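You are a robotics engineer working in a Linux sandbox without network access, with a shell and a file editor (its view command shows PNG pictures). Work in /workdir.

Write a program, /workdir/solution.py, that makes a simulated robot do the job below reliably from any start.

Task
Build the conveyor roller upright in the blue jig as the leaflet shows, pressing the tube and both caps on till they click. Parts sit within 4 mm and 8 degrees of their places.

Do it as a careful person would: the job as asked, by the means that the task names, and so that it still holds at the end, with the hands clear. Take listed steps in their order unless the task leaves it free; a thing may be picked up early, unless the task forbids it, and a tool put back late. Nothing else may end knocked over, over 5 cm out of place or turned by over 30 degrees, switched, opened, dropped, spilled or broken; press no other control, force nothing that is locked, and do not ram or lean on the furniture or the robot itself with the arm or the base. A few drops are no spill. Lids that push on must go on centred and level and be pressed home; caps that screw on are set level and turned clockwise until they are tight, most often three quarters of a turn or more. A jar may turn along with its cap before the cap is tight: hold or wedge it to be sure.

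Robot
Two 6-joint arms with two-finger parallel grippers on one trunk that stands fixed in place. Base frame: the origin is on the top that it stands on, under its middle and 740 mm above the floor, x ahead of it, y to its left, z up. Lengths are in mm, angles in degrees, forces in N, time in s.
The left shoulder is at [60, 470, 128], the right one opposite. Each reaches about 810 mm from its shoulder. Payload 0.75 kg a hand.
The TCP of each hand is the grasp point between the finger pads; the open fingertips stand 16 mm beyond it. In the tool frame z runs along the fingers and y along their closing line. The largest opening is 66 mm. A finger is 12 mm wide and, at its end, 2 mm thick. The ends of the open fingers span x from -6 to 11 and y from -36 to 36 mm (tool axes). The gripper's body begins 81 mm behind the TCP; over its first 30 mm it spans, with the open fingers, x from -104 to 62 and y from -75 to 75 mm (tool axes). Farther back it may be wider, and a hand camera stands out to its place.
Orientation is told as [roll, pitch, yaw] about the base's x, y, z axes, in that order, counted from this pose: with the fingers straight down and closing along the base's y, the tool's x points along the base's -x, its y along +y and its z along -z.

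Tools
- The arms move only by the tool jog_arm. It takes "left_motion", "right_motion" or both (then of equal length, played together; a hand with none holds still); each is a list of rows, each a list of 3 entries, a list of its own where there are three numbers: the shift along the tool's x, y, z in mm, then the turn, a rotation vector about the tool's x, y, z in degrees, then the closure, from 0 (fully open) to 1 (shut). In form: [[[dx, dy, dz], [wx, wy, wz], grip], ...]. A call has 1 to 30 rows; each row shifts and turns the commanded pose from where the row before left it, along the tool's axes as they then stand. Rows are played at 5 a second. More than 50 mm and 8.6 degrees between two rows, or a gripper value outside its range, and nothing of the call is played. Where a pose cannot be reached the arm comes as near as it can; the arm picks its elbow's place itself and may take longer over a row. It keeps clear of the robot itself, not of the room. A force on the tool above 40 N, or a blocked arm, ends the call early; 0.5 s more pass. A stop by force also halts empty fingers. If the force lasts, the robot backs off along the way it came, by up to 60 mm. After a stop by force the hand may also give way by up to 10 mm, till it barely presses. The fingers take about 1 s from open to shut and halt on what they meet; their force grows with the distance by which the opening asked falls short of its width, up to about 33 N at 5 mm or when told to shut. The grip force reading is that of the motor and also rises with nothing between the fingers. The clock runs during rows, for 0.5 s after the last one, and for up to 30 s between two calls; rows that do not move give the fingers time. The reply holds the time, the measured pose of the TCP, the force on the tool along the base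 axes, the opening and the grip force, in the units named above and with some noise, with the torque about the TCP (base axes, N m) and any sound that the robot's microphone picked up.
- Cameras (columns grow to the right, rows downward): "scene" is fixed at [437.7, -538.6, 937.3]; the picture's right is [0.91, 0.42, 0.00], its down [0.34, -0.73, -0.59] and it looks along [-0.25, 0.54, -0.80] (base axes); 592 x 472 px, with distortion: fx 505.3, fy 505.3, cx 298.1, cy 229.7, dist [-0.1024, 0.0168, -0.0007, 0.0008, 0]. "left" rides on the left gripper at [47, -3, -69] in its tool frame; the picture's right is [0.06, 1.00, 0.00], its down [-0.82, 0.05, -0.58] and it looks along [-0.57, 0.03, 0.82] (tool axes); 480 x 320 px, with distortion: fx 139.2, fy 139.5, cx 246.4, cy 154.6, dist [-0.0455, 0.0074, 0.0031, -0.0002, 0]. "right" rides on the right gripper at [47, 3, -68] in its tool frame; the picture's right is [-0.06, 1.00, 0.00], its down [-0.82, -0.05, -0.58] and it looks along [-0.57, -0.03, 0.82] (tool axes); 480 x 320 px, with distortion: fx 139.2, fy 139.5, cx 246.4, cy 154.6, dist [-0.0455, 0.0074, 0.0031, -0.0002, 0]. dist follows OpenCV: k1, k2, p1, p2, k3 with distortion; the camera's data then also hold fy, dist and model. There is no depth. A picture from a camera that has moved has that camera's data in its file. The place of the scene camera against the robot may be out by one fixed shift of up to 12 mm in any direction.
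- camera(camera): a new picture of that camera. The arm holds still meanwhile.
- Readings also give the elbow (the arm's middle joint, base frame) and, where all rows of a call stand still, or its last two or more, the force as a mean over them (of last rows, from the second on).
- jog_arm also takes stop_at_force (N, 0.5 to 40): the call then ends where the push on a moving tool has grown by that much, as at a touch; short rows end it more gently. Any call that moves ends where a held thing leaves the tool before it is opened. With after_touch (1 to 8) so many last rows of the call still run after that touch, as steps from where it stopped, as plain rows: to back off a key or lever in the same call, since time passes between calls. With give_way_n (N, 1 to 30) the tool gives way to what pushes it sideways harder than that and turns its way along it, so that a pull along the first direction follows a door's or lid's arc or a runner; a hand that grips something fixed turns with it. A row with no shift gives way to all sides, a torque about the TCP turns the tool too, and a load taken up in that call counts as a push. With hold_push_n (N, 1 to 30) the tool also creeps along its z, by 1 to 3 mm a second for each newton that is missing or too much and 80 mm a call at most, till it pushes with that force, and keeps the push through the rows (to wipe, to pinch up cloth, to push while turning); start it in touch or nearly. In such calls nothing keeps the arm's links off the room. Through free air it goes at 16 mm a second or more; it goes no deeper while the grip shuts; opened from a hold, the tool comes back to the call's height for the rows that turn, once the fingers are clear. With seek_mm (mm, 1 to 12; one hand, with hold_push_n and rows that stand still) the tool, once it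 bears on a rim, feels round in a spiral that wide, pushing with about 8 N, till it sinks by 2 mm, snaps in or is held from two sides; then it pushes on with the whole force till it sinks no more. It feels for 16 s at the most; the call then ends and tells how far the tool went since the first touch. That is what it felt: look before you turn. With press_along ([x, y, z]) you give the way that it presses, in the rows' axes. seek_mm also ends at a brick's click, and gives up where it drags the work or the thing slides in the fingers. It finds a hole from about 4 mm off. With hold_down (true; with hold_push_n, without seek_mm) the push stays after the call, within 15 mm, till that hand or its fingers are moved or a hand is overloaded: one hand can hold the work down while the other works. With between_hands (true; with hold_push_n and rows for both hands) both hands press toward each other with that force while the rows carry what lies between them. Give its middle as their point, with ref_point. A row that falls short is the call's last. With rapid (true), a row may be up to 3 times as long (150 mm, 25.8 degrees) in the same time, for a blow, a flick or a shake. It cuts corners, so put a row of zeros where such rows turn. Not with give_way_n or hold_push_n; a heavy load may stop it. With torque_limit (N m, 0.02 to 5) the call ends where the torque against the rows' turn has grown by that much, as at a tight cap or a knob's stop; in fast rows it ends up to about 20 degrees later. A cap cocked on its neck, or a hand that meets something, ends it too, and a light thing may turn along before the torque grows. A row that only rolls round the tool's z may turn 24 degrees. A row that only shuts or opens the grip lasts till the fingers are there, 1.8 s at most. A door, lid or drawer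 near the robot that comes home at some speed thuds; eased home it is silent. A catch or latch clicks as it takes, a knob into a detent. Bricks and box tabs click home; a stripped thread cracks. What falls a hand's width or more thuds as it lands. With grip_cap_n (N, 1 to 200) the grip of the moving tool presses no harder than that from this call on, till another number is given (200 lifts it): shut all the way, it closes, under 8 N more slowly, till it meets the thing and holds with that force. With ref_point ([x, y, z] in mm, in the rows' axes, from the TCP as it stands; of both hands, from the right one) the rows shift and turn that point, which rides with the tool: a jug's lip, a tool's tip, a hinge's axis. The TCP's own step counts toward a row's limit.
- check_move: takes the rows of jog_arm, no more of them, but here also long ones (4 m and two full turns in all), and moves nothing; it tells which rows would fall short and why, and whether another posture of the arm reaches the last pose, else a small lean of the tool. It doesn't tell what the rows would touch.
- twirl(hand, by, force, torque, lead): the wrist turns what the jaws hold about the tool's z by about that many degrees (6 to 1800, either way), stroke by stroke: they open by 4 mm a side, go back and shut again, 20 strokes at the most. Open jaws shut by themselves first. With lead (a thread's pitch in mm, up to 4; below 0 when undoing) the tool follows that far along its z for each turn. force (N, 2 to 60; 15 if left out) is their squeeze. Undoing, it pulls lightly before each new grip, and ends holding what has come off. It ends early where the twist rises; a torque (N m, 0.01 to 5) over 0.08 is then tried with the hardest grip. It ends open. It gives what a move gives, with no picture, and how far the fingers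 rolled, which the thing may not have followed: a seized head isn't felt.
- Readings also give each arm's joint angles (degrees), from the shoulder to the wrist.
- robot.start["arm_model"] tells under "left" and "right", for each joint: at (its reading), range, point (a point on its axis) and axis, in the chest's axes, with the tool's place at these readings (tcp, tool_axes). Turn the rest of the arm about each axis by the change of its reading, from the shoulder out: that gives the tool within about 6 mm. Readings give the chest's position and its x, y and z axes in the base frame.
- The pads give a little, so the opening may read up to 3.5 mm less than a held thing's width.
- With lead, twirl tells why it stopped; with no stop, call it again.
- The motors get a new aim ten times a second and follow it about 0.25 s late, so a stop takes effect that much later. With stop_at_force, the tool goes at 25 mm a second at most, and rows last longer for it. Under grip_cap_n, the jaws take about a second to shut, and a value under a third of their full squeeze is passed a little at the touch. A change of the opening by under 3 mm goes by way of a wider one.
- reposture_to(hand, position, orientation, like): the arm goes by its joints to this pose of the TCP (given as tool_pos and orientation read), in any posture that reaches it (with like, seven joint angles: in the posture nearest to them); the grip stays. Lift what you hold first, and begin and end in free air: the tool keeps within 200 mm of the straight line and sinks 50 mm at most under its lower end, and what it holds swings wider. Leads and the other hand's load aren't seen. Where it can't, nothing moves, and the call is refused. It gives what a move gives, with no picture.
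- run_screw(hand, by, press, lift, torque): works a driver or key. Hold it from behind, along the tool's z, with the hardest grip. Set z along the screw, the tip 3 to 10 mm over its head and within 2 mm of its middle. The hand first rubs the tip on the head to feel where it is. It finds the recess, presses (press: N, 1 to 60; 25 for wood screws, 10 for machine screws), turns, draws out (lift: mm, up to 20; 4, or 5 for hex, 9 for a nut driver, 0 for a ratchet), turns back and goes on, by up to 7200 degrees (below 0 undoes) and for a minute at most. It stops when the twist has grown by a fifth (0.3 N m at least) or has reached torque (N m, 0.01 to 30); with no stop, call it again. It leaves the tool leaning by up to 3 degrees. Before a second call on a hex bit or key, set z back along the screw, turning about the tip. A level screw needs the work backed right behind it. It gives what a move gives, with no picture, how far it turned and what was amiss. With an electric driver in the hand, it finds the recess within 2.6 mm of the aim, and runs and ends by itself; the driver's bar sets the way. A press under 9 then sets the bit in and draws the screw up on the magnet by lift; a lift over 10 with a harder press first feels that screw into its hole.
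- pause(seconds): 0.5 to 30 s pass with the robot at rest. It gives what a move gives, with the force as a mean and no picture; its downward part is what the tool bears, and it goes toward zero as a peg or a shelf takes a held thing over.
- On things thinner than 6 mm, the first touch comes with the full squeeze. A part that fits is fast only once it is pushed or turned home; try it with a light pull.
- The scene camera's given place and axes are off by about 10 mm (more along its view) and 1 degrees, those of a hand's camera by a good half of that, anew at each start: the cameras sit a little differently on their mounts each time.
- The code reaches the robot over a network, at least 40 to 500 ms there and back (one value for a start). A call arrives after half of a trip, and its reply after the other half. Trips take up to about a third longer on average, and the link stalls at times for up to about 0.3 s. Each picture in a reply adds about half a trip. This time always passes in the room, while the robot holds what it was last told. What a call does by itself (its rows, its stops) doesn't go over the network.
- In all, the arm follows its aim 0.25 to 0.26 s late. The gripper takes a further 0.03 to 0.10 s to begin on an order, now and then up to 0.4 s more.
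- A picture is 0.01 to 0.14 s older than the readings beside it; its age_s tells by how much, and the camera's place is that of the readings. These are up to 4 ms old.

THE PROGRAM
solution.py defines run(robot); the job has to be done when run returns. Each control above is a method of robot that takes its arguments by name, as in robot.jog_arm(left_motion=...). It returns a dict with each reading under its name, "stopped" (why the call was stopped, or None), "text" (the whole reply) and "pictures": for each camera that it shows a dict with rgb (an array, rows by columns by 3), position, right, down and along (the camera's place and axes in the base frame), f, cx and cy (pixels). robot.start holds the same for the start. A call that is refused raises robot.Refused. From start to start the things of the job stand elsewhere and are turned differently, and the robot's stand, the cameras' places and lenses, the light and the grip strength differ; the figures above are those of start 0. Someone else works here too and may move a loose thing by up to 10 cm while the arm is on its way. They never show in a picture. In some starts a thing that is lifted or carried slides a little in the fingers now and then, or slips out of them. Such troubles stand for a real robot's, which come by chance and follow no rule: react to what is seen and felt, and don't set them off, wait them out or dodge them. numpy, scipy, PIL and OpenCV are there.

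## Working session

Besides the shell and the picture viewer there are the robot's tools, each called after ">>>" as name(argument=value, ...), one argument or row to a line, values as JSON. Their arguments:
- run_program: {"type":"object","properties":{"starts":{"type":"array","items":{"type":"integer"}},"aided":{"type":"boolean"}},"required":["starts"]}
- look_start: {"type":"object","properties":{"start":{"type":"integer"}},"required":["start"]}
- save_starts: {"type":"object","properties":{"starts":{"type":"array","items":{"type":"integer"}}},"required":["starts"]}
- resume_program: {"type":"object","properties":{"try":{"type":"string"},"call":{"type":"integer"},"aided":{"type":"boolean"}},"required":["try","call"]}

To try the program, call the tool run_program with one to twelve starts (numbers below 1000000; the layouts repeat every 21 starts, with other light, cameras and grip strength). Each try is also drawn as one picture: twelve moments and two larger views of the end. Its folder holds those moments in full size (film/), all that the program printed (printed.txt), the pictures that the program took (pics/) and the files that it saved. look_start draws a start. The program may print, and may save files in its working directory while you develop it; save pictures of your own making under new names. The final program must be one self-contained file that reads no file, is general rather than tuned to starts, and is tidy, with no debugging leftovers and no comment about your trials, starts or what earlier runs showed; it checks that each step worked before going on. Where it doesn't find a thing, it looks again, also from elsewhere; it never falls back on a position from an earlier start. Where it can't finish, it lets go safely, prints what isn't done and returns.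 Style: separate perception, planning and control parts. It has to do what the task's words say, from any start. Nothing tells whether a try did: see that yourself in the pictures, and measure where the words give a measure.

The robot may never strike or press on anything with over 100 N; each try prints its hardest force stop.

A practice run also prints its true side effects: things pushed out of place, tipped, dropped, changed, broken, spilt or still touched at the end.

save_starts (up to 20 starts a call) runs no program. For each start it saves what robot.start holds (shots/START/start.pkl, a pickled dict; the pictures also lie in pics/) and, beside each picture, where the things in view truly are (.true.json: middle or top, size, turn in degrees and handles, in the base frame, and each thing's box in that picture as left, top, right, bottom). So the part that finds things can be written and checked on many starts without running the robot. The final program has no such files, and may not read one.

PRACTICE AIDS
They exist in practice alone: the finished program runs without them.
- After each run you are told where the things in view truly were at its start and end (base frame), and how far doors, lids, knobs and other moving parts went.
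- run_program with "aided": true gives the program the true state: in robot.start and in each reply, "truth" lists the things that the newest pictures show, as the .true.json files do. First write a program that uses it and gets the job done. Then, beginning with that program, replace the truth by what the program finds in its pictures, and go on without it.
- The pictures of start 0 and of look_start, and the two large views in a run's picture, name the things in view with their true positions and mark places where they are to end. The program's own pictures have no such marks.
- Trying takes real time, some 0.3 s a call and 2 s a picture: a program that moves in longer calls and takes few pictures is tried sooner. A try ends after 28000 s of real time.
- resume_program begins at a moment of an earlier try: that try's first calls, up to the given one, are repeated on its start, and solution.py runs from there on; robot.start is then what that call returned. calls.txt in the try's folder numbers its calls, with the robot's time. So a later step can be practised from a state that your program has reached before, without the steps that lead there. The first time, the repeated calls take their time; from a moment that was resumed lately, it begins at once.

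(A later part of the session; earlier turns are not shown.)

View /workdir/runs/035_start61/film.png

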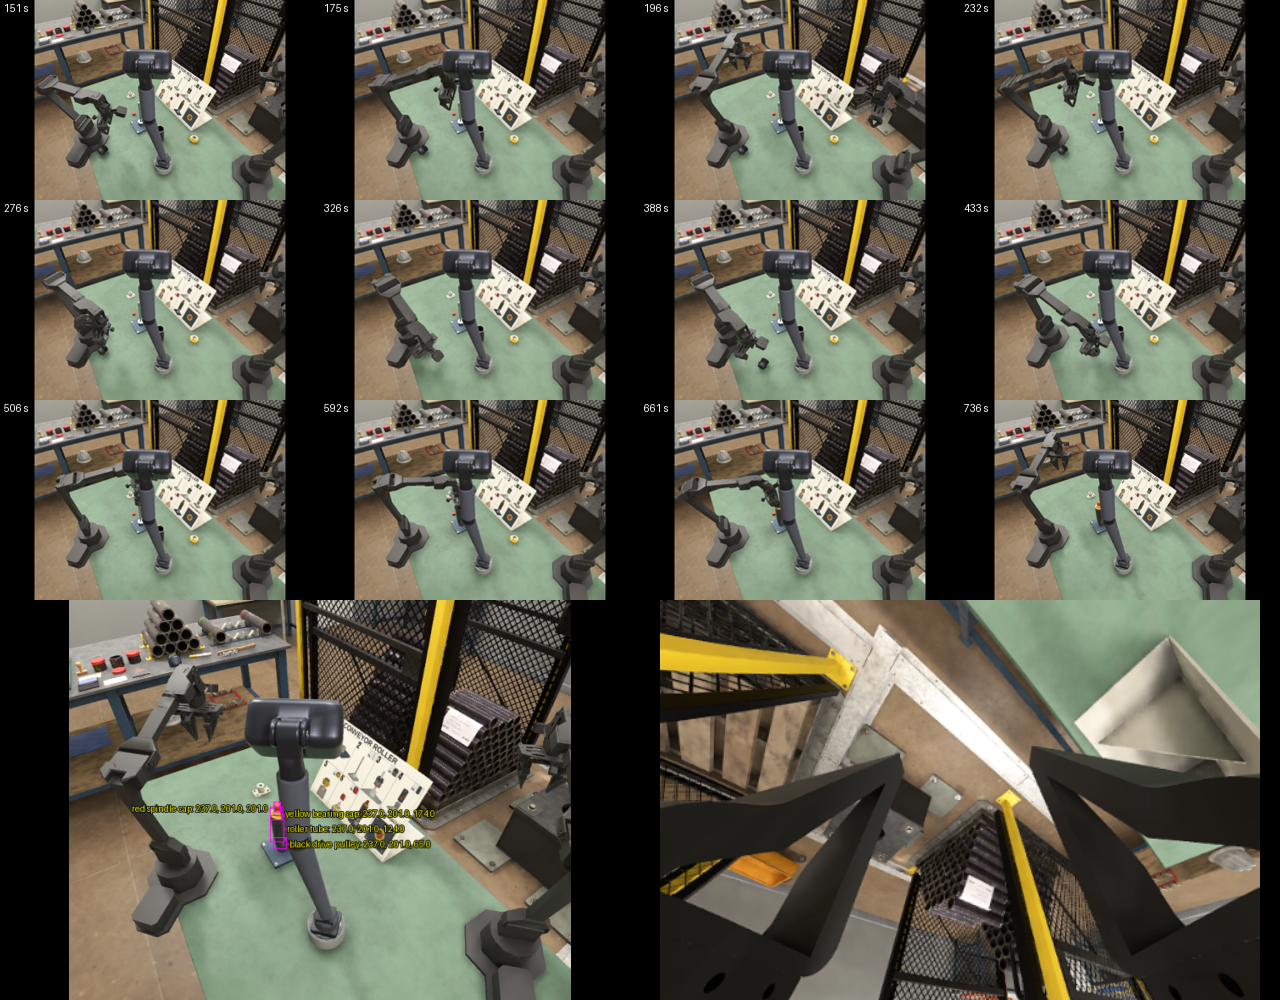

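```bash
cd /workdir/dev; grep -v '^      ' ../runs/035_start61/debug.txt | cut -c1-220 | head -80; cat src/10_geom.py src/20_shapes.py
```

```text
   grip 66.0 -> 66.0 0.1
   grip 66.0 -> 66.0 0.1
mount [ 44.9  -3.2 -71.2] [-0.   0.5  0.3] [0.8]
mount [ 39.9   4.6 -67.8] [ 0.4 -0.3 -0.2] [0.7]
survey jig [238.9 203.7   0. ] leaflet (array([470., -30.,   0.]), -132) skews [array([-0.4, -3.3,  2.6]), array([2. , 2.1, 0.9])]
    pulley [162.3  61.1   0. ] ([-6.0, 352.0, 24.0], 84)
    tube [162.5  60.9   0. ] ([164.0, 59.0, 50.0], 0)
    yellow cap [ 199.9 -142.5    0. ] ([204.0, -142.0, 14.0], 0)
    red cap [312.1 279.    0. ] ([311.0, 281.0, 10.0], 0)
    spindle [490.8 368.8   6. ] ([237.0, 201.0, 110.0], 0)
== search pulley left real 80 truth ([-6.0, 352.0, 24.0], 84)
== examine pulley left real 129 truth ([-6.0, 352.0, 24.0], 84)
   grip 66.0 -> 66.0 0.1
   grip 66.0 -> 66.0 0.1
== fetch pulley left real 153 truth ([-6.0, 352.0, 24.0], 84)
  plan None pose [ 25.4 358.   22.7] [-0.9  0.4  0.1]
  plan None pose [ 25.4 358.   22.7] [-0.9  0.4  0.1]
== drag_out pulley left real 175 truth ([-6.0, 352.0, 24.0], 84)
   grip 66.0 -> 66.0 0.2
   grip 0 -> 46.2 30.6
   grip 66.0 -> 66.0 0.1
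== examine pulley left real 218 truth ([-54.0, 205.0, 24.0], 84)
   grip 66.0 -> 66.0 0.0
   grip 66.0 -> 66.0 0.1
PRINT Trying again: the pulley isn't where it seemed to be.
   grip 66.0 -> 66.0 0.1
== search pulley left real 237 truth ([-54.0, 205.0, 24.0], 84)
== examine pulley left real 239 truth ([-54.0, 205.0, 24.0], 84)
   grip 66.0 -> 66.0 0.1
   grip 66.0 -> 66.0 0.1
== fetch pulley left real 254 truth ([-54.0, 205.0, 24.0], 84)
  plan ('left', 36.0, array([-51. , 213.8,  30.9, 170.6, -34. ,   0. ]), False) pose [-21.  208.9  22.7] [-1.   0.2  0.1]
   grip 66.0 -> 66.0 0.0
  pic27 target True d [ 0.  -0.4 -0.7] yaw 1.2 dskew [0.  1.3 0.1] own [] sup [61] [221] skew [-0.4 -2.   2.6] base [-15.7 213.   22. ]
  pic27 target True d [ 0.8 -0.4 -1.1] yaw 1.4 dskew [0.  1.7 0. ] own [] sup [61] [221] skew [-0.4 -2.   2.6] base [-15.7 213.   22. ]
 - grasp None
  pic28 target True d [-0.2 -2.9  0.6] yaw -0.4 dskew [-1.2 -0.1 -0.2] own [] sup [69] [219] skew [-1.6 -2.2  2.4] base [-15.9 210.   22.6]
  pic29 target True d [ 0.7 -0.8  1.1] yaw 0.0 dskew [-0.4 -0.  -0. ] own [] sup [70] [160] skew [-2.1 -2.2  2.4] base [-15.2 209.3  23.7]
   grip 0 -> 47.7 31.3
  pic30 load True (array([-0.1,  0.1, -1.2, -0.2, -1.3,  0.2]), 71, 177) (array([ 1.2,  0. ,  3.9, -0.2,  2. ,  0.3]), 42, 204) [55, -1, 5] H [21.   0.1 22.2] slant 48.5 truth ([-54.0, 206.0, 70.0], 84)
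== deliver pulley left real 304 truth ([-54.0, 206.0, 70.0], 84)
== put_down pulley left real 304 truth ([-54.0, 206.0, 70.0], 84)
  pic31 load True (array([-0. ,  0.2,  0.6, -0. ,  0.3,  0.1]), 77, 175) (array([-0.9, -0. ,  3.5,  0.3, -0.9, -0.3]), 30, 203) [66, -23, 5] H [21.1  0.3 22.7] slant 48.8 truth ([0.0, 159.0, 63.0], 5)
 - set_down ([0.0, 159.0, 63.0], 5)
 - let_go ([0.0, 158.0, 24.0], 3)
   grip 66.0 -> 66.0 0.1
== examine pulley left real 362 truth ([4.0, 157.0, 23.0], 0)
   grip 66.0 -> 66.0 0.1
   grip 66.0 -> 66.0 0.0
== fetch pulley left real 382 truth ([4.0, 157.0, 23.0], 0)
  plan ('left', 0.3, array([ 12.2, 164.4,  50. , -90. ,  -0. ,   0. ]), True) pose [ 12.2 167.4   0. ] [-0. -0.  1.]
   grip 66.0 -> 66.0 0.0
  pic34 target True d [-2.1  0.3 -0.6] yaw -0.0 dskew [0.4 0.5 0. ] own [] sup [80] [189] skew [-0.9 -2.2  2.5] base [ 12.9 167.8  -0.6]
 - grasp None
  pic35 target True d [ 0.1 -0.2  0.4] yaw 0.0 dskew [0.1 0.1 0. ] own [] sup [73] [190] skew [-0.8 -2.2  2.5] base [ 13.  167.6  -0.2]
  pic36 target True d [ 0.2 -0.1 -0. ] yaw 0.0 dskew [ 0.2 -0.  -0. ] own [] sup [80] [188] skew [-0.6 -2.2  2.5] base [ 13.3 167.5  -0.2]
   grip 0 -> 41.8 30.4
  pic37 load True (array([-0.4, -0. ,  6. , -0.1,  0.6,  0. ]), 72, 175) [48] H [ 2.5  0.3 55.6] slant 0.6 truth ([4.0, 157.0, 62.0], 1)
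== deliver pulley left real 406 truth ([4.0, 157.0, 62.0], 1)
  pic38 load True (array([-0.1,  0.2,  0.4,  0.4, -0.1, -0. ]), 75, 177) [63] H [ 2.3  0.1 56. ] slant 0.5 truth ([258.0, 163.0, 256.0], 0)
  pic38 target True d [ 2.9  2.6 -0.5] yaw -5.9 dskew [-0.6 -1.1 -0.2] own [-0.4 -0.4 -0. ] sup [83 97] [116  48] skew [-1.1 -3.4  2.2] base [241.8 206.4  -0.5]
 - peep ([258.0, 163.0, 256.0], 0)
  pic39 load True (array([-0. , -0. ,  0.2,  0. ,  0. ,  0. ]), 74, 177) [61] H [ 2.3  0.1 56.2] slant 0.5 truth ([257.0, 167.0, 248.0], 1)
  pic39 target True d [ 0.6 -1.1 -0.7] yaw 0.1 dskew [-0.1 -0.3 -0.1] own [-0.3 -0.1 -0. ] sup [ 87 100] [105  47] skew [-1.2 -3.7  2.2] base [242.4 205.2  -1.2]
 - enter ([257.0, 167.0, 248.0], 1)
  pic40 load True (array([-0. ,  0. , -0.1,  0. , -0.1, -0. ]), 77, 177) [66] H [ 2.2  0.1 56.1] slant 0.4 truth ([237.0, 202.0, 248.0], 1)
  pic40 target True d [-0.9 -0.4 -0.6] yaw 0.4 dskew [-0.1  0.3 -0.4] own [0.  0.1 0. ] sup [80 25] [114   4] skew [-1.2 -3.4  1.7] base [241.5 204.8  -1.7]
 - push_home ([237.0, 201.0, 212.0], 1)
 - let_go ([236.0, 200.0, 113.0], 1)
   grip 66.0 -> 65.6 0.1
== inspect pulley left real 462 truth ([237.0, 202.0, 65.0], 0)
  pic41 target True d [-0.5  0.6 -0.7] yaw 0.1 dskew [0.1 0.1 0. ] own [ 0.1  0.1 -0.  -0.8 -0.7 -1.3] sup [64 71 75] [ 71  70 166] skew [-1.2 -3.3  1.8] base [241.  205.5  -2.4]
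== fetch tube left real 464 truth ([164.0, 59.0, 50.0], 0)
  plan ('left', 0.2, array([163.1,  58.8,  89.6, -75. ,   5. ,   0. ]), True) pose [162.5  60.9   0. ] [0. 0. 1.]
   grip 66.0 -> 65.6 0.0
  pic42 target True d [-0.   2.5 -2.4] yaw 0.0 dskew [0.2 0.1 0. ] own [] sup [97] [114] skew [-0.7 -2.7  2.4] base [170.   67.5  -2.4]
 - grasp None
  pic43 target True d [-0.3  0.4  1.1] yaw 0.0 dskew [-0.1  0.2 -0. ] own [] sup [88] [125] skew [-0.8 -2.5  2.4] base [169.7  67.9  -1.3]
  pic44 target True d [0.3 0.4 0.2] yaw 0.0 dskew [0. 0. 0.] own [] sup [88] [131] skew [-0.8 -2.4  2.4] base [170.   68.2  -1.1]
   grip 0 -> 49.5 30.9
from collections import namedtuple
from copy import copy
from itertools import islice

import cv2
import numpy as np
from scipy.linalg import block_diag
from scipy.optimize import least_squares
from scipy.spatial.transform import Rotation

# ---------------------------------------------------------------------------------------------
# Geometry (mm and degrees throughout)
# ---------------------------------------------------------------------------------------------

UP = np.array([0.0, 0.0, 1.0])
FINGERS_DOWN = np.diag([-1.0, 1.0, -1.0])


def vec(*values):
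    return np.array(values, float)


def norm(v):
    return float(np.linalg.norm(v))


def unit(v):
    return v / np.linalg.norm(v, axis=-1, keepdims=True)


def turn(rotvec):
    """Rotation matrix of a rotation vector."""
    angle = norm(rotvec)
    if angle < 1e-12:
        return np.eye(3)
    x, y, z = np.asarray(rotvec, float) / angle
    k = np.array([[0, -z, y], [z, 0, -x], [-y, x, 0]])
    angle = np.radians(angle)
    return np.eye(3) + np.sin(angle) * k + (1 - np.cos(angle)) * k @ k


def rotvec(matrix):
    return Rotation.from_matrix(matrix).as_rotvec(degrees=True)


def angle_between(a, b):
    return float(np.degrees(np.arctan2(norm(np.cross(a, b)), np.dot(a, b))))


def swing(a, b):
    """The least rotation that takes direction a to direction b."""
    axis = np.cross(a, b)
    return turn(axis / max(norm(axis), 1e-12) * angle_between(a, b))


def wrap(degrees):
    return (degrees + 180.0) % 360.0 - 180.0


def grid_of(*axes):
    """All the points of a grid about the origin; each axis is given as (half range, step)."""
    values = [np.arange(-int(half / step), int(half / step) + 1) * step for half, step in axes]
    return np.stack(np.meshgrid(*values), -1).reshape(-1, len(axes)).astype(float)


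def level_grid(half_x, half_y, step):
    return grid_of((half_x, step), (half_y, step), (0, 1))


class Pose:
    """A rigid placement: position p and axes R (as columns)."""

    def __init__(self, p=(0, 0, 0), R=None):
        self.p = np.array(p, float)
        self.R = np.eye(3) if R is None else R

    def __matmul__(self, other):
        return Pose(self.p + self.R @ other.p, self.R @ other.R)

    def inverse(self):
        return Pose(-self.R.T @ self.p, self.R.T)

    def apply(self, points):
        return np.asarray(points, float) @ self.R.T + self.p

    def local(self, points):
        return (np.asarray(points, float) - self.p) @ self.R

    def shifted(self, shift):
        return Pose(self.p + shift, self.R)

    def turned(self, by, about):
        R = turn(by)
        return Pose(about + R @ (self.p - about), R @ self.R)

    def toward(self, other, share):
        return Pose(self.p + share * (other.p - self.p), self.R @ turn(share * rotvec(self.R.T @ other.R)))

    @property
    def axis(self):
        return self.R[..., 2]

    @property
    def stands(self):
        return self.axis[2] > 0.9

    @property
    def lies(self):
        return abs(self.axis[2]) <= 0.9


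def swivel(yaw, pitch):
    """Rotation about y by `pitch`, then about z by `yaw`; takes arrays too."""
    yaw, pitch = np.radians(np.broadcast_arrays(yaw, pitch))
    cy, sy, cp, sp = np.cos(yaw), np.sin(yaw), np.cos(pitch), np.sin(pitch)
    return np.stack([cy * cp, -sy, cy * sp, sy * cp, cy, sy * sp, -sp, 0 * sp, cp], -1).reshape(yaw.shape + (3, 3))


def azimuth(v):
    return np.degrees(np.arctan2(v[..., 1], v[..., 0]))


def hand_axes(yaw, lean, roll=0):
    """Tool axes: fingers down, swung by `lean` away from the camera's side, sideways by `roll`, and turned by `yaw`."""
    return swivel(np.asarray(yaw) - 90, roll) @ swivel(90, -np.asarray(lean)) @ FINGERS_DOWN


def pose_of(stance):
    """The tool pose(s) of stance(s): x, y, z, yaw, lean and roll."""
    return Pose(stance[..., :3], hand_axes(stance[..., 3], stance[..., 4], stance[..., 5]))


def stance_of(pose):
    yaw, roll = azimuth(pose.R[:, 1]) - 90, 90 - angle_between(pose.R[:, 1], UP)
    x, _, z = pose.axis @ hand_axes(yaw, 0, roll)
    return np.r_[pose.p, yaw, np.degrees(np.arctan2(-x, z)), roll]


def way_out(yaw, roll):
    """The direction in which the hand leaves a grip: up, but for the roll."""
    return -hand_axes(yaw, 0, roll)[..., 2]


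class Kinematics:
    """Closed-form model of one arm, elbow up and wrist not flipped; takes arrays of poses too."""

    LOW = vec(-170, -100, 20, -170, 8, -170)
    HIGH = vec(170, 68, 174, 170, 124, 170)
    WORTH = vec(1, 1, 0.4, 1, 1, 1)      # the last degrees of a straightening elbow give little reach

    def __init__(self, model, chest):
        points = np.array(model["point"], float)
        self.shoulder = points[1] + chest
        self.upper = norm(points[3] - points[1])
        self.fore = norm(points[5] - points[3])
        self.hand = norm(np.array(model["tcp"]) - points[5])
        self.crank = model["at"][3] - angle_between(points[3] - points[1], points[5] - points[3])

    def links(self, q):
        """Elbow, wrist and tool pose at joint angles q."""
        q = np.moveaxis(q, -1, 0)
        elbow = self.shoulder + swivel(q[0], q[1] + self.crank)[..., 2] * self.upper
        forearm = swivel(q[0], q[1] + q[2])
        wrist = elbow + forearm[..., 2] * self.fore
        R = forearm @ swivel(q[3], q[4]) @ swivel(q[5], 0)
        return elbow, wrist, Pose(wrist + R[..., 2] * self.hand, R)

    def forward(self, q):
        return self.links(q)[2]

    def joints(self, pose):
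        d = pose.p - pose.axis * self.hand - self.shoulder
        cosine = ((d * d).sum(-1) - self.upper ** 2 - self.fore ** 2) / (2 * self.upper * self.fore)
        bend = np.arccos(np.clip(cosine, -1, 1))
        raised = np.arctan2(np.hypot(d[..., 0], d[..., 1]), d[..., 2]) - np.arctan2(
            self.fore * np.sin(bend), self.upper + self.fore * np.cos(bend))
        raised, bend = np.degrees([raised, bend])
        m = np.swapaxes(swivel(azimuth(d), raised + bend), -1, -2) @ pose.R
        wrist = np.degrees([np.arctan2(m[..., 1, 2], m[..., 0, 2]), np.arccos(np.clip(m[..., 2, 2], -1, 1)),
                            np.arctan2(m[..., 2, 1], -m[..., 2, 0])])
        return np.stack([azimuth(d), raised - self.crank, bend + self.crank, *wrist], -1)

    def margin(self, q):
        """Degrees left to the nearest joint limit; negative where a pose is out of reach."""
        return np.minimum((q - self.LOW) * self.WORTH, self.HIGH - q).min(-1)

    def polar(self, stance):
        """A stance as distance and bearing from the shoulder, height, yaw against that bearing, lean and roll."""
        d = stance[..., :2] - self.shoulder[:2]
        _, _, z, yaw, lean, roll = np.moveaxis(stance, -1, 0)
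        return np.stack([np.linalg.norm(d, axis=-1), azimuth(d), z, wrap(yaw - azimuth(d)), lean, roll], -1)

    def stance(self, polar):
        radius, bearing, z, yaw, lean, roll = np.moveaxis(polar, -1, 0)
        return np.stack([self.shoulder[0] + radius * np.cos(np.radians(bearing)),
                         self.shoulder[1] + radius * np.sin(np.radians(bearing)), z, bearing + yaw, lean, roll], -1)


# ---------------------------------------------------------------------------------------------
# Shapes of the things, each in a frame of its own with z up from its foot
# ---------------------------------------------------------------------------------------------

SEEN, BENCH, OTHER, BLUE, YELLOW, RED, WHITE, PAPER, GREY, BLACK, DARK = range(11)      # classes of colour


def circle(radius, z, count):
    """Points and tangents."""
    a = np.linspace(0, 2 * np.pi, count, endpoint=False)
    return (np.c_[radius * np.cos(a), radius * np.sin(a), np.full(count, float(z))],
            np.c_[-np.sin(a), np.cos(a), 0 * a])


def line(a, b, count):
    """Points and tangents."""
    a, b = np.asarray(a, float), np.asarray(b, float)
    return a + (b - a) * ((np.arange(count) + 0.5) / count)[:, None], np.tile(unit(b - a), (count, 1))


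def joined(pieces):
    return [np.concatenate(column) for column in zip(*pieces)]


def span_inside(points, eye, normals, offsets):
    """The stretch of each sight line (0 at the point, 1 at the eye) where normals . x <= offsets."""
    excess = points @ normals.T - offsets
    slope = (eye - points) @ normals.T
    t = -excess / np.where(abs(slope) < 1e-9, 1e-9, slope)
    return np.where(slope < 0, t, 0).max(1).clip(min=0), np.where(slope >= 0, t, 1).min(1).clip(max=1)


class Shape:
    """A stack of cylinders (radius, foot, top), on an optional plate (half width, half depth, top).

    `top` and `foot` list the rings (radius, colour inside it) that show on its two ends.
    `gate` is the height at which a part that goes on or into it is met, if that isn't its top.
    `tilts` are the angles from the vertical at which it can lie on its side.
    """

    def __init__(self, cylinders, colour, top=(), foot=(), plate=None, gate=None, tilts=(90,)):
        self.cylinders, self.colour, self.plate, self.tilts = cylinders, colour, plate, tilts
        self.height = max(c[2] for c in cylinders)
        self.gate = gate or self.height
        self.radius = max(c[0] for c in cylinders)
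        self.ends = ((self.height, 1, top), (0, -1, foot))
        self.skin = joined(self.patches())
        self.hull = np.vstack([circle(r, z, 12)[0] for r, *levels in cylinders for z in levels]
                              + ([self.corners(0), self.corners(plate[2])] if plate else []))

    def corners(self, z):
        w, d = self.plate[:2]
        return vec([w, d, z], [-w, d, z], [-w, -d, z], [w, -d, z])

    def middle(self, pose):
        return pose.apply(self.height / 2 * UP)

    def bottom(self, pose):
        return pose.apply(self.hull)[:, 2].min()

    def grounded(self, pose):
        return pose.shifted(-self.bottom(pose) * UP)

    def flipped(self, pose):
        return pose @ Pose(self.height * UP, turn(vec(180, 0, 0)))

    def resting(self, R):
        """Its pose when it rests on the bench with those axes, its middle over the origin."""
        pose = Pose(R=R)
        return pose.shifted(-vec(*self.middle(pose)[:2], self.bottom(pose)))

    def patches(self):
        """Sample points of the surface, with their normals (as long as their area) and colours."""
        for r, foot, top in self.cylinders:
            levels = int(1 + (top - foot) / 25)
            for z in foot + (np.arange(levels) + 0.5) * (top - foot) / levels:
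                points = circle(r, z, 8)[0]
                yield points, points * vec(1, 1, 0) * np.pi / 4 * (top - foot) / levels, np.full(8, self.colour)
        for end, way, rings in self.ends[:1 if self.plate else 2]:
            radii = sorted({0} | {c[0] for c in self.cylinders} | {ring[0] for ring in rings})
            for inner, outer in zip(radii, radii[1:]):
                z = way * max(way * z for r, *levels in self.cylinders if r >= outer for z in levels)
                colour = next((colour for r, colour in rings if r >= outer), self.colour)
                normal = way * UP * np.pi * (outer ** 2 - inner ** 2) / 6
                yield circle((inner + 2 * outer) / 3, z, 6)[0], np.tile(normal, (6, 1)), np.full(6, colour)
        if self.plate:
            corners = self.corners(self.plate[2]) * vec(0.8, 0.8, 1)
            points = np.vstack([line(a, b, 4)[0] for a, b in zip(corners, np.roll(corners, 1, 0))])
            area = 4 * self.plate[0] * self.plate[1] - np.pi * self.radius ** 2
            yield points, np.tile(UP * area / 16, (16, 1)), np.full(16, self.colour)

    def outline(self, eye):
        """Points and tangents of the edges that may show from the eye."""
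        radii = [c[0] for c in self.cylinders]
        pieces = [circle(r, z, int(16 + 1.2 * r)) for z, way, rings in self.ends for r, _ in rings
                  if way * (eye[2] - z) > 0 and r not in radii]
        for r, foot, top in self.cylinders:
            for z, way in ((top, 1), (foot, -1)):
                points, tangents = circle(r, z, int(16 + 1.2 * r))
                shows = (points[:, :2] @ eye[:2] > r * r) | (way * (eye[2] - z) > 0)
                pieces.append((points[shows], tangents[shows]))
            reach = np.hypot(eye[0], eye[1])
            if reach > 1.05 * r and top - foot > 6:
                count = int(2 + (top - foot) / 3 * np.sqrt(reach ** 2 - r ** 2) / norm(eye - (top + foot) / 2 * UP))
                for side in (-1, 1):
                    a = np.arctan2(eye[1], eye[0]) + side * np.arccos(r / reach)
                    x, y = r * np.cos(a), r * np.sin(a)
                    pieces.append(line([x, y, foot], [x, y, top], count))
        if self.plate:
            corners = self.corners(0)
            for a, b in zip(corners, np.roll(corners, 1, 0)):
                middle = (a + b) / 2
                z = 0 if (eye - middle) @ middle > 0 else self.plate[2]
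                pieces.append(line(a + z * UP, b + z * UP, int(4 + norm(a - b) / 7)))
        return joined(pieces)

    def hides(self, points, eye, grow=-0.15):
        """Which of the points this shape, grown by that much, hides from the eye."""
        hidden = np.zeros(len(points), bool)
        way = (eye - points)[:, :2]
        for r, foot, top in self.cylinders:
            t0, t1 = span_inside(points, eye, vec([0, 0, 1], [0, 0, -1]), vec(top, -foot) + grow)
            t = np.clip(-(points[:, :2] * way).sum(1) / ((way * way).sum(1) + 1e-9), t0, t1)
            hidden |= (t0 < t1) & (np.linalg.norm(points[:, :2] + t[:, None] * way, axis=1) < r + grow)
        if self.plate:
            t0, t1 = span_inside(points, eye, np.r_[np.eye(3), -np.eye(3)], np.r_[self.plate, self.plate[:2], 0] + grow)
            hidden |= t0 < t1
        return hidden

    def distance(self, points):
        """How far the points lie outside the shape (negative inside)."""
        aside, z = np.hypot(points[..., 0], points[..., 1]), points[..., 2]
        gaps = [np.stack([aside - r, abs(z - (foot + top) / 2) - (top - foot) / 2], -1) for r, foot, top in self.cylinders]
        gaps = [outside(gap) for gap in gaps]
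        if self.plate:
            gaps.append(outside(abs(points) - self.plate))
        return np.min(gaps, 0)


def outside(gaps):
    """Signed distance from a box, given the gaps along its axes."""
    return np.linalg.norm(gaps.clip(min=0), axis=-1) + gaps.max(-1).clip(max=0)


class Leaflet:
    """The leaflet on its stand: a face that leans back along y."""

    HALF_WIDTH, FOOT, TOP, BACK = 210.0, vec(0, -96, 0), vec(0, 50, 264), 96.0
    NORMAL = np.cross(vec(1, 0, 0), unit(TOP - FOOT))

    def on_face(self, across, upward):
        """Points of the face's plane; the face spans -1 to 1 across and 0 to 1 upward."""
        across, upward = (a.ravel()[:, None] for a in np.meshgrid(across, upward))
        return self.FOOT + upward * (self.TOP - self.FOOT) + across * vec(self.HALF_WIDTH, 0, 0)

    def outline(self, eye):
        corners = self.on_face([-1, 1], [0, 1])[[0, 1, 3, 2]]
        return joined([line(a, b, 24) for a, b in zip(corners, np.roll(corners, 1, 0))])

    def hides(self, points, eye, grow=-0.15):
        normals = np.vstack([self.NORMAL, -self.NORMAL, np.eye(3)[[0, 2]], -np.eye(3)[[0, 2]]])
        plane = self.NORMAL @ self.FOOT
        t0, t1 = span_inside(points, eye, normals, vec(plane, 4 - plane, self.HALF_WIDTH, self.TOP[2], self.HALF_WIDTH, 0) + grow)
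        return t0 < t1

    def distance(self, points):
        across = np.maximum.reduce([(points - self.FOOT) @ self.NORMAL, points[..., 2] - self.TOP[2],
                                    points[..., 1] - self.BACK, self.FOOT[1] - points[..., 1]])
        return outside(np.stack([across, abs(points[..., 0]) - self.HALF_WIDTH], -1))


class Rod:
    """All that lies within a radius of the line between two points."""

    def __init__(self, a, b, radius):
        self.start, self.way, self.radius = np.array(a, float), np.subtract(b, a), radius

    def distance(self, points):
        share = np.clip((points - self.start) @ self.way / (self.way @ self.way), 0, 1)
        return np.linalg.norm(points - self.start - share[..., None] * self.way, axis=-1) - self.radius

    def hides(self, points, eye, grow):
        return np.any([self.distance(points + share * (eye - points)) < grow for share in np.linspace(0, 1, 50)], 0)


def rods(*rows):
    return [(Rod(*row), Pose()) for row in rows]


class Fingers:
    """The two finger ends at a given opening, in the tool frame."""

    def __init__(self, opening):
        self.half = opening / 2

    def outline(self, eye):
        near, far = vec(9.06, self.half + 0.58, 16.23), vec(-0.75, self.half + 0.09, 15.15)
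        corners = [near + 30 * vec(0.196, 0.453, -1), near, far, far + 50 * vec(-0.36, 0.098, -1)]
        pieces = []
        for mirror in (vec(1, 1, 1), vec(1, -1, 1)):
            for a, b, count in zip(corners, corners[1:], (14, 5, 14)):
                a, b = (a + 0.07 * (b - a)) * mirror, (b - 0.07 * (b - a)) * mirror
                pieces.append(line(a, b, count))
        return joined(pieces)

    def hides(self, points, eye, grow=-5.0):
        hidden = np.zeros(len(points), bool)
        for s in (-1, 1):
            normals = vec([0, 0, 1], [0, 0, -1], [0, -s, -0.098], [0, s, 0.55], [-1, 0, 0.36], [1, 0, 0.2])
            offsets = vec(16, 70, -self.half - 1.6, self.half + 10.3, 6.2, 12.3) + grow
            t0, t1 = span_inside(points, eye, normals, offsets)
            hidden |= t0 < t1
        return hidden


LEAFLET = Leaflet()
JIG = Shape([(20, 12, 42)], BLUE, top=[(8.2, OTHER), (20, OTHER)], plate=(54.2, 54.2, 12))
HOLDER = Shape([(11.7, 5, 32)], WHITE, plate=(20, 30, 5))
SPINDLE = Shape([(3.5, 0, 2.5), (5.8, 2.5, 17), (6, 17, 192.5), (3.5, 192.5, 195)], OTHER)      # threaded at its foot
PULLEY = Shape([(22.8, 0, 28), (25, 28, 32), (21.6, 32, 44), (19.6, 44, 46)], DARK,
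               top=[(6.8, DARK), (19.6, GREY)], foot=[(6.8, DARK), (22.8, GREY)], tilts=(84,))
TUBE = Shape([(25, 0, 100)], DARK, top=[(21.9, BLACK)], foot=[(21.9, BLACK)])
BEARING_CAP = Shape([(21.3, 0, 12), (25, 12, 17), (18, 17, 27.7)], YELLOW, gate=47.0,      # the spindle's end, centred
                    top=[(6.3, OTHER), (8.6, OTHER), (11.7, OTHER), (13.6, OTHER)], foot=[(6.3, OTHER)],
                    tilts=(90, 73, 123))
SPINDLE_CAP = Shape([(10.2, 0, 20)], RED, foot=[(6.2, OTHER)])

# The fixed parts of the robot, as wide as it keeps its own hands from them.
MAST = rods(((0, 0, 0), (0, 0, 30), 48), ((0, 0, 20), (-4, 0, 90), 36),
            ((0, 0, 80), (-105, 0, 400), 23), ((-105, 0, 400), (-150, 0, 720), 26))
ARM_BASES = ([(Shape([(116, 0, 90), (72, 90, 150)], DARK), Pose([60, y, 0])) for y in (-470, 470)]
             + rods(*(((-120, y, 30), (0, y, 30), 55) for y in (-470, 470))))

MAX_OPENING = 66.0
PADS = vec(3, 0, 9)      # the point between the pads, in the tool frame, that is set on a part's axis
SPINDLE_TOP = 207.0      # above the bench, once it stands in the jig
OVER_STACK = SPINDLE_TOP + 36      # height of a hand whose fingertips are clear of the stack
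HOLDER_FLOOR = 6.0       # where the spindle's foot is in its holder

# A part is gripped with the fingertips `tips` above its foot, where it is `width` across. On its way down it has
# to find the `gates` of some shapes, the first of them `entry` above the bench; its foot is home at the height `seat`.
Part = namedtuple("Part", "name shape tips width gates entry seat clicks reversible")
PARTS = (
    Part("spindle", SPINDLE, 134.0, 12.0, (JIG,), 42.0, 12.0, False, False),
    Part("pulley", PULLEY, 34.0, 43.2, (SPINDLE,), SPINDLE_TOP, 42.0, False, False),
    Part("tube", TUBE, 73.0, 50.0, (SPINDLE, PULLEY), SPINDLE_TOP, 74.0, True, True),
    Part("yellow cap", BEARING_CAP, 19.5, 36.0, (SPINDLE, TUBE), SPINDLE_TOP, 160.0, True, False),
    Part("red cap", SPINDLE_CAP, 7.0, 20.5, (BEARING_CAP,), SPINDLE_TOP, 191.0, True, False),
)


class Cell:
    """What is known about the things on the bench."""

    def __init__(self):
        self.jig = self.holder = self.leaflet = None
        self.loose = {}              # part: its pose, for the parts that lie about
        self.mounted = []            # the parts that are home in the jig

    def stack(self, jig=None):
        jig = jig or self.jig
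        return [(JIG, jig)] + [(part.shape, jig.shifted(part.seat * UP)) for part in self.mounted]

    def surroundings(self, without=None):
        """All bodies (shape, pose) other than the stack and the part left out."""
        bodies = [(HOLDER, self.holder), (LEAFLET, self.leaflet)]
        bodies += [(part.shape, pose) for part, pose in self.loose.items() if part != without]
        return [body for body in bodies if body[1] is not None]


def gap_to(points, bodies):
    """How far the points are from the nearest of the bodies (shape, pose)."""
    return np.min([np.full(points.shape[:-1], np.inf)] + [shape.distance(pose.local(points)) for shape, pose in bodies], 0)
```

```bash
cd /workdir/dev; cp -r src src_035; ./mk.sh dbg.py; cat src/30_vision.py src/33_track.py
```

```text
2347 ../solution.py

# ---------------------------------------------------------------------------------------------
# Perception: pictures, and fitting shapes to their edges
# ---------------------------------------------------------------------------------------------

def sample(image, pixels):
    flat = np.nan_to_num(pixels).reshape(-1, 2).clip(-10, 2000).astype(np.float32)
    grid = np.zeros((-(-len(flat) // 1024) * 1024 or 1024, 2), np.float32)
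    grid[:len(flat)] = flat
    values = cv2.remap(image, grid.reshape(-1, 1024, 2), None, cv2.INTER_LINEAR, borderMode=cv2.BORDER_REPLICATE)
    return values.reshape(len(grid), -1)[:len(flat)].reshape(pixels.shape[:-1] + image.shape[2:])


def slope(image, pixels, normals, width=1.0):
    """How much the colour changes within that width, across an edge supposed at these pixels."""
    side, half = 1.2 * normals[..., ::-1] * vec(1, -1), width / 2 * normals
    step = sum(sample(image, pixels + k * side + half) - sample(image, pixels + k * side - half) for k in (-1, 0, 1))
    return np.linalg.norm(step, axis=-1) / 3


class View:
    """One picture with its lens and the pose of its `camera`.

    That of a hand also has the hand's `eye`, its pose as read (`reading`) and as believed (`tool`), and its `fingers`.
    """

    def __init__(self, picture):
        self.rgb = picture["rgb"]
        u, _, v = np.linalg.svd(np.c_[picture["right"], picture["down"], picture["along"]])
        self.camera = Pose(picture["position"], u @ v)
        self.focal = vec(picture["f"], picture.get("fy", picture["f"]))
        self.middle = vec(picture["cx"], picture["cy"])
        self.dist = np.array(picture.get("dist", np.zeros(5)), float)
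        self.size = vec(*self.rgb.shape[1::-1])
        self.eye = self.reading = self.tool = self.fingers = None
        self.plain = cv2.GaussianBlur(self.rgb.astype(np.float32), (0, 0), 0.6)
        self.tones = 20 * np.sqrt(self.plain + 8)      # in which edges count alike in shade and in light

    def project(self, local):
        """Pixels of points given in the camera's frame; those behind or far aside land off the picture."""
        depth = np.maximum(local[..., 2], 1e-6)
        x, y = local[..., 0] / depth, local[..., 1] / depth
        r2 = x * x + y * y
        k1, k2, p1, p2, k3 = self.dist
        limit = 2.0 * ((self.size / 2 / self.focal) ** 2).sum()
        q = np.minimum(r2, limit)
        scale, skew = 1 + q * (k1 + q * (k2 + q * k3)), r2 < limit
        return np.stack([x * scale + skew * (2 * p1 * x * y + p2 * (r2 + 2 * x * x)),
                         y * scale + skew * (p1 * (r2 + 2 * y * y) + 2 * p2 * x * y)], -1) * self.focal + self.middle

    def rays(self, pixels):
        """Directions of the pixels in the camera's frame."""
        lens = vec([self.focal[0], 0, self.middle[0]], [0, self.focal[1], self.middle[1]], [0, 0, 1])
        flat = cv2.undistortPoints(pixels[:, None], lens, self.dist)[:, 0]
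        return unit(np.c_[flat, np.ones(len(flat))])

    def inside(self, pixels, border=2.0):
        return ((pixels > border) & (pixels < self.size - 1 - border)).all(-1)

    def trace(self, camera, bodies, index):
        """The visible outline of one of the bodies (shape, pose): its points, pixels and pixel normals."""
        shape, pose = bodies[index]
        points, tangents = shape.outline(pose.local(camera.p))
        relative = camera.inverse() @ pose
        pixels = self.project(relative.apply(points))
        along = self.project(relative.apply(points + 0.1 * tangents)) - pixels
        seen = self.inside(pixels)
        for k, (other, place) in enumerate(bodies):
            where, eye = place.local(pose.apply(points)), place.local(camera.p)
            if k == index:
                seen &= ~other.hides(where, eye)
            elif norm(place.local(pose.p)[:2]) < 12 and not isinstance(other, Fingers):
                seen &= ~other.hides(where, eye, 0.3)
            else:
                seen &= ~other.hides(where, eye, 1.2)
        points, pixels, normals = points[seen], pixels[seen], unit(np.c_[along[:, 1], -along[:, 0]][seen] + 1e-12)
        # A far edge that runs close beside a near one would be taken for it.
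        gaps, depth = pixels[:, None] - pixels, np.linalg.norm(relative.apply(points), axis=1)
        beside = (abs(abs((gaps * normals).sum(-1)) - 1.5) < 1.3) & ((gaps * gaps).sum(-1) < 20)
        seen = ~(beside & (depth[:, None] > depth + 40)).any(1)
        return points[seen], pixels[seen], normals[seen]

    def edges(self, pixels, normals, reach):
        """Offset along each normal to the likeliest edge within reach, and its strength."""
        t = np.arange(-reach - 0.5, reach + 0.51, 0.25)
        across = pixels[:, None] + t[:, None] * normals[:, None]
        strength, g = slope(self.tones, across[:, 2:-2], normals[:, None]), slope(self.plain, across, normals[:, None])
        g = (g[:, :-2] + 2 * g[:, 1:-1] + g[:, 2:]) / 4
        a, b, c, t = g[:, :-2], g[:, 1:-1], g[:, 2:], t[2:-2]
        score = np.where((b >= a) & (b >= c), np.sqrt(strength) * np.exp(-0.5 * (t / reach) ** 2), 0)
        at = np.arange(len(g)), score.argmax(1)
        offset = t[at[1]] + 0.125 * (a[at] - c[at]) / np.minimum(a[at] - 2 * b[at] + c[at], -1e-6)
        return offset, np.where(score[at] > 0, strength[at], 0)


class Fit:
    """Fits parameters so that outlines lie on edges.

    `scene(x)` gives (view, camera pose, bodies) for each picture. The first `fitted` bodies are fitted and the
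    others only hide things. The parameters are expected near zero, with that covariance. Afterwards `support`
    tells for each body what share of its outline lies on edges.
    """

    FAINT = 4.0      # weakest slope that counts as an edge
    NOISE = 0.6      # px; generous, as neighbouring points err together
    BUDGET = 5000    # candidates in a scan
    RIVALS = 4       # of these, how many are followed up

    def __init__(self, scene, fitted, covariance):
        self.scene, self.fitted, self.covariance = scene, fitted, covariance
        self.prior = np.linalg.inv(covariance)
        self.x = np.zeros(len(covariance))
        self.support, self.shown = np.zeros(fitted), np.zeros(fitted)

    def traces(self, which):
        traces = [Trace(i, k, view, *view.trace(camera, bodies, k))
                  for i, (view, camera, bodies) in enumerate(self.scene(self.x)) for k in which]
        return [trace for trace in traces if len(trace.points) > 3]

    def flow(self, traces):
        """How the outline points move in the pictures with each parameter."""
        def pixels(x):
            scene = [(camera.inverse(), bodies) for _, camera, bodies in self.scene(x)]
            return np.vstack([t.view.project((scene[t.picture][0] @ scene[t.picture][1][t.body][1]).apply(t.points))
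                              for t in traces])

        return (np.array([pixels(self.x + 0.01 * e) for e in np.eye(len(self.x))]) - pixels(self.x)) / 0.01

    def scan(self, body, strong):
        """Tries all the likely changes that move the body most. Returns the few with most edges under its outline."""
        traces = self.traces([body])
        if not traces:
            return [self.x]
        flow, root = self.flow(traces), np.linalg.cholesky(self.covariance)
        across = (flow * np.vstack([t.normals for t in traces])).sum(-1) / np.sqrt(flow.shape[1])
        ways, sizes, _ = np.linalg.svd(root.T @ across, full_matrices=False)
        ways, sizes, step = root @ ways[:, :3], sizes[:3], 0.7
        while np.prod(2 * (3.5 * sizes / step).astype(int) + 1) > self.BUDGET:
            step *= 1.1
        grid = grid_of(*((3.5, step / size) for size in sizes))
        changes = grid @ ways.T
        x, first = self.x + changes, 0
        score = -(x @ self.prior * x).sum(1)
        for t in traces:
            moved = t.pixels + np.tensordot(changes, flow[:, first:first + len(t.points)], 1)
            score += np.sqrt(slope(t.view.tones, moved, t.normals, max(step, 1)).clip(max=strong) / strong).sum(1)
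            first += len(t.points)
        peaks = []
        while len(peaks) < self.RIVALS and np.isfinite(score.max()):
            best = score.argmax()
            peaks.append(x[best])
            score[np.linalg.norm((grid - grid[best]) * sizes, axis=1) < 2 + step] = -np.inf
        return peaks

    def refine(self, x, bodies, reaches):
        self.x = x
        for reach in reaches:
            traces = self.traces(range(bodies))
            if not traces:
                break
            offset, strength = np.hstack([t.view.edges(t.pixels, t.normals, reach) for t in traces])
            jacobian = (self.flow(traces) * np.vstack([t.normals for t in traces])).sum(-1).T
            trust = (strength > self.FAINT) * np.minimum(strength / (3 * self.FAINT), 1) / self.NOISE ** 2
            step = np.zeros(len(self.x))
            for width in (reach, 0.6 * reach, 0.35 * reach, 0.3 * reach, 0.3 * reach):
                weight = trust / (1 + ((offset - jacobian @ step) / width) ** 2) ** 2
                information = jacobian.T @ (weight[:, None] * jacobian) + self.prior
                step = np.linalg.solve(information, jacobian.T @ (weight * offset) - self.prior @ self.x)
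            self.x, self.covariance = self.x + step, np.linalg.inv(information)
            good = (strength > self.FAINT) & (abs(offset - jacobian @ step) < 0.7)
            owner = np.concatenate([[t.body] * len(t.points) for t in traces])
            self.shown = np.bincount(owner, minlength=self.fitted)
            self.support = np.bincount(owner, good, self.fitted) / np.maximum(self.shown, 1)
        return self

    @property
    def share(self):
        return self.support @ self.shown / max(self.shown.sum(), 12)

    @property
    def merit(self):
        return (self.support - 0.4) @ self.shown - self.x @ self.prior @ self.x

    def solve(self, strong=25.0):
        """Finds the bodies one after the other, each narrowing the search for the next. Returns the best fit."""
        fits = [self]
        for body in range(self.fitted):
            rivals = [copy(fit).refine(x, body + 1, (2.5, 1.75)) for fit in fits for x in fit.scan(body, strong)]
            rivals.sort(key=lambda fit: -fit.merit)
            fits = rivals[:1] + [fit for fit in rivals if abs(fit.x - rivals[0].x).max() > 1.5
                                 and fit.merit > rivals[0].merit - 20][:1]
        return fits[0].refine(fits[0].x, self.fitted, (1.5, 1.25))


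Trace = namedtuple("Trace", "picture body view points pixels normals")


# ---------------------------------------------------------------------------------------------
# Perception: measuring things against the hand
# ---------------------------------------------------------------------------------------------

WELL_SEEN = 0.42      # share of an outline that has to lie on edges


def covariance_of(*spreads):
    return np.diag(np.hstack(spreads) ** 2.0)


def best_fit(scene, fitted, usual, wide):
    """The fit within the usual covariance, unless that is poor and one within the wide one is clearly better."""
    fit = Fit(scene, fitted, usual).solve()
    if wide is None or fit.share > 0.68:
        return fit
    other = Fit(scene, fitted, wide).solve()
    return other if other.merit > fit.merit + max(0.08 * fit.shown.sum(), 9) else fit


class Eye:
    """A hand's camera: where it sits on the gripper (`mount`), and how that is turned against its readings (`skew`)."""

    def __init__(self, picture, reading):
        self.nominal = self.mount = reading.inverse() @ View(picture).camera
        self.skew = Pose()
        self.skews = []              # as measured in other postures

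    def forget_posture(self):
        """Goes back to the skew that is usual for this hand."""
        self.skews = self.skews + [rotvec(self.skew.R)]
        self.skew = Pose(R=turn(np.median(self.skews, 0)))

    def view(self, picture, opening):
        view = View(picture)
        view.eye, view.reading, view.fingers = self, view.camera @ self.nominal.inverse(), Fingers(opening)
        self.place(view)
        return view

    def place(self, view):
        view.tool = view.reading @ self.skew
        view.camera = view.tool @ self.mount

    def calibrate(self, views):
        """Finds the mount from the fingers in the pictures. Returns whether they showed well."""
        def mount(depth, x):
            return self.nominal @ Pose(x[:3] + vec(0, 0, depth), turn(x[3:]))

        def fit(depth):
            return Fit(lambda x: [(view, mount(depth, x), [(view.fingers, Pose())]) for view in views], 1,
                       covariance_of(5, 5, 2, [0.4] * 3)).solve(strong=50.0)

        fits = {depth: fit(depth) for depth in range(-24, 25, 4)}
        depth = max(fits, key=lambda depth: fits[depth].merit)
        self.mount = mount(depth, fits[depth].x)
        for view in views:
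            self.place(view)
        return fits[depth].share > 0.8


class Target:
    """Bodies that stand one on the other, followed from picture to picture as one arm's readings place them.

    Unknown are their common shift and yaw, the skew of the hand, and the lean and the rise of each body.
    """

    def __init__(self, eye, bodies, spread):
        eye.forget_posture()
        self.eye, self.bodies = eye, [bodies[0]]
        self.last = self.fit = None      # the reading and the fit of the last picture taken in
        self.covariance = covariance_of(spread, spread, 4, 6, 1.4, 1.4, 1.0, 0.05, 0.05, 0.05)
        for body in bodies[1:]:
            self.add(body)

    def add(self, body, lean=0.6, rise=0.3):
        self.bodies = self.bodies + [body]
        self.covariance = block_diag(self.covariance, covariance_of(lean, lean, rise))

    def remove_last(self):
        self.bodies, self.covariance = self.bodies[:-1], self.covariance[:-3, :-3]

    @property
    def base(self):
        return self.bodies[0][1]

    @property
    def last_pose(self):
        return self.bodies[-1][1]

    @property
    def last_shape(self):
        return self.bodies[-1][0]

    def pose_of(self, shape):
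        return dict(self.bodies)[shape]

    def gate_of(self, shape):
        return self.pose_of(shape).apply(shape.gate * UP)

    def placed(self, x):
        pivot = self.bodies[0][0].middle(self.base)
        return [(shape, pose.turned(vec(*own[:2], x[3] * (k == 0)), pivot).shifted(x[:3] + own[2] * UP))
                for k, ((shape, pose), own) in enumerate(zip(self.bodies, x[7:].reshape(-1, 3)))]

    def drift(self, reading):
        """What the readings' errors may have changed by since the last picture."""
        step = Pose() if self.last is None else self.last.inverse() @ reading
        way = norm(step.p) + 3 * norm(rotvec(step.R))
        return covariance_of([0.2 + 0.015 * way] * 3, 0, [0.08 + 0.004 * way] * 3, [0] * 3 * len(self.bodies))

    def update(self, view, load=None, key=None):
        """Takes in a picture, if the bodies show well in it and the `key` shape among them. Returns whether they did."""
        in_hand = [(view.fingers, Pose())] + ([(load.part.shape, load.pose)] if load else [])

        def skew(x):
            return self.eye.skew @ Pose(R=turn(x[4:7]))

        def scene(x):
            tool = view.reading @ skew(x)
            return [(view, tool @ self.eye.mount, self.placed(x) + [(shape, tool @ pose) for shape, pose in in_hand])]

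        covariance = self.covariance + self.drift(view.reading)
        doubt = covariance_of(5, 5, 4, 5, 2, 2, 0, [0] * 3 * len(self.bodies))
        fit = best_fit(scene, len(self.bodies), covariance, covariance + doubt if key else None)
        keys = [k for k, (shape, _) in enumerate(self.bodies) if shape is key]
        if fit.share < WELL_SEEN or (fit.support[keys] < 0.75 * WELL_SEEN).any():
            return False
        self.bodies, self.eye.skew = self.placed(fit.x), skew(fit.x)
        self.covariance, self.last, self.fit = fit.covariance, view.reading, fit
        return True


class Load:
    """A part in the fingers, with its pose in the tool frame."""

    SLIDE = 11.0       # mm between the guesses at how far it has slid
    SWIVEL = 15.0      # degrees between the guesses at how far it has turned between the pads

    def __init__(self, part, pose):
        self.part, self.pose = part, pose

    @property
    def points(self):
        return self.pose.apply(self.part.shape.hull)

    @property
    def slant(self):
        return float(slant_of(self.pose.axis, np.eye(3)))

    def update(self, view):
        """Measures how the part sits now, for it may have slid or swivelled. Returns whether it showed well."""
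        def measure(slide, swivelled):
            def pose(x):
                return self.pose.shifted(-slide * self.pose.axis).turned(x[3:] + vec(0, swivelled, 0), PADS).shifted(x[:3])

            fit = best_fit(lambda x: [(view, view.eye.mount, [(self.part.shape, pose(x)), (view.fingers, Pose())])], 1,
                           covariance_of(1.5, 0.6, 2, 1.2, 2, 1.2), None if slide else covariance_of(5, 0.8, 7, 2, 8, 2))
            return fit.merit - 4 * (slide > 0), fit.share, pose(fit.x)

        spare = self.part.shape.height - self.pose.local(PADS)[2]
        slides = [(slide, 0) for slide in np.arange(0, max(spare, 1), self.SLIDE)]
        swivels = [(0, k * self.SWIVEL) for k in (-4, -3, -2, -1, 1, 2, 3, 4)]
        for guesses, least in ((slides, WELL_SEEN), (swivels, 1.3 * WELL_SEEN)):
            _, share, pose = max((measure(*guess) for guess in guesses), key=lambda option: option[0])
            if share >= least:
                self.pose = pose
                return True
        return False
```

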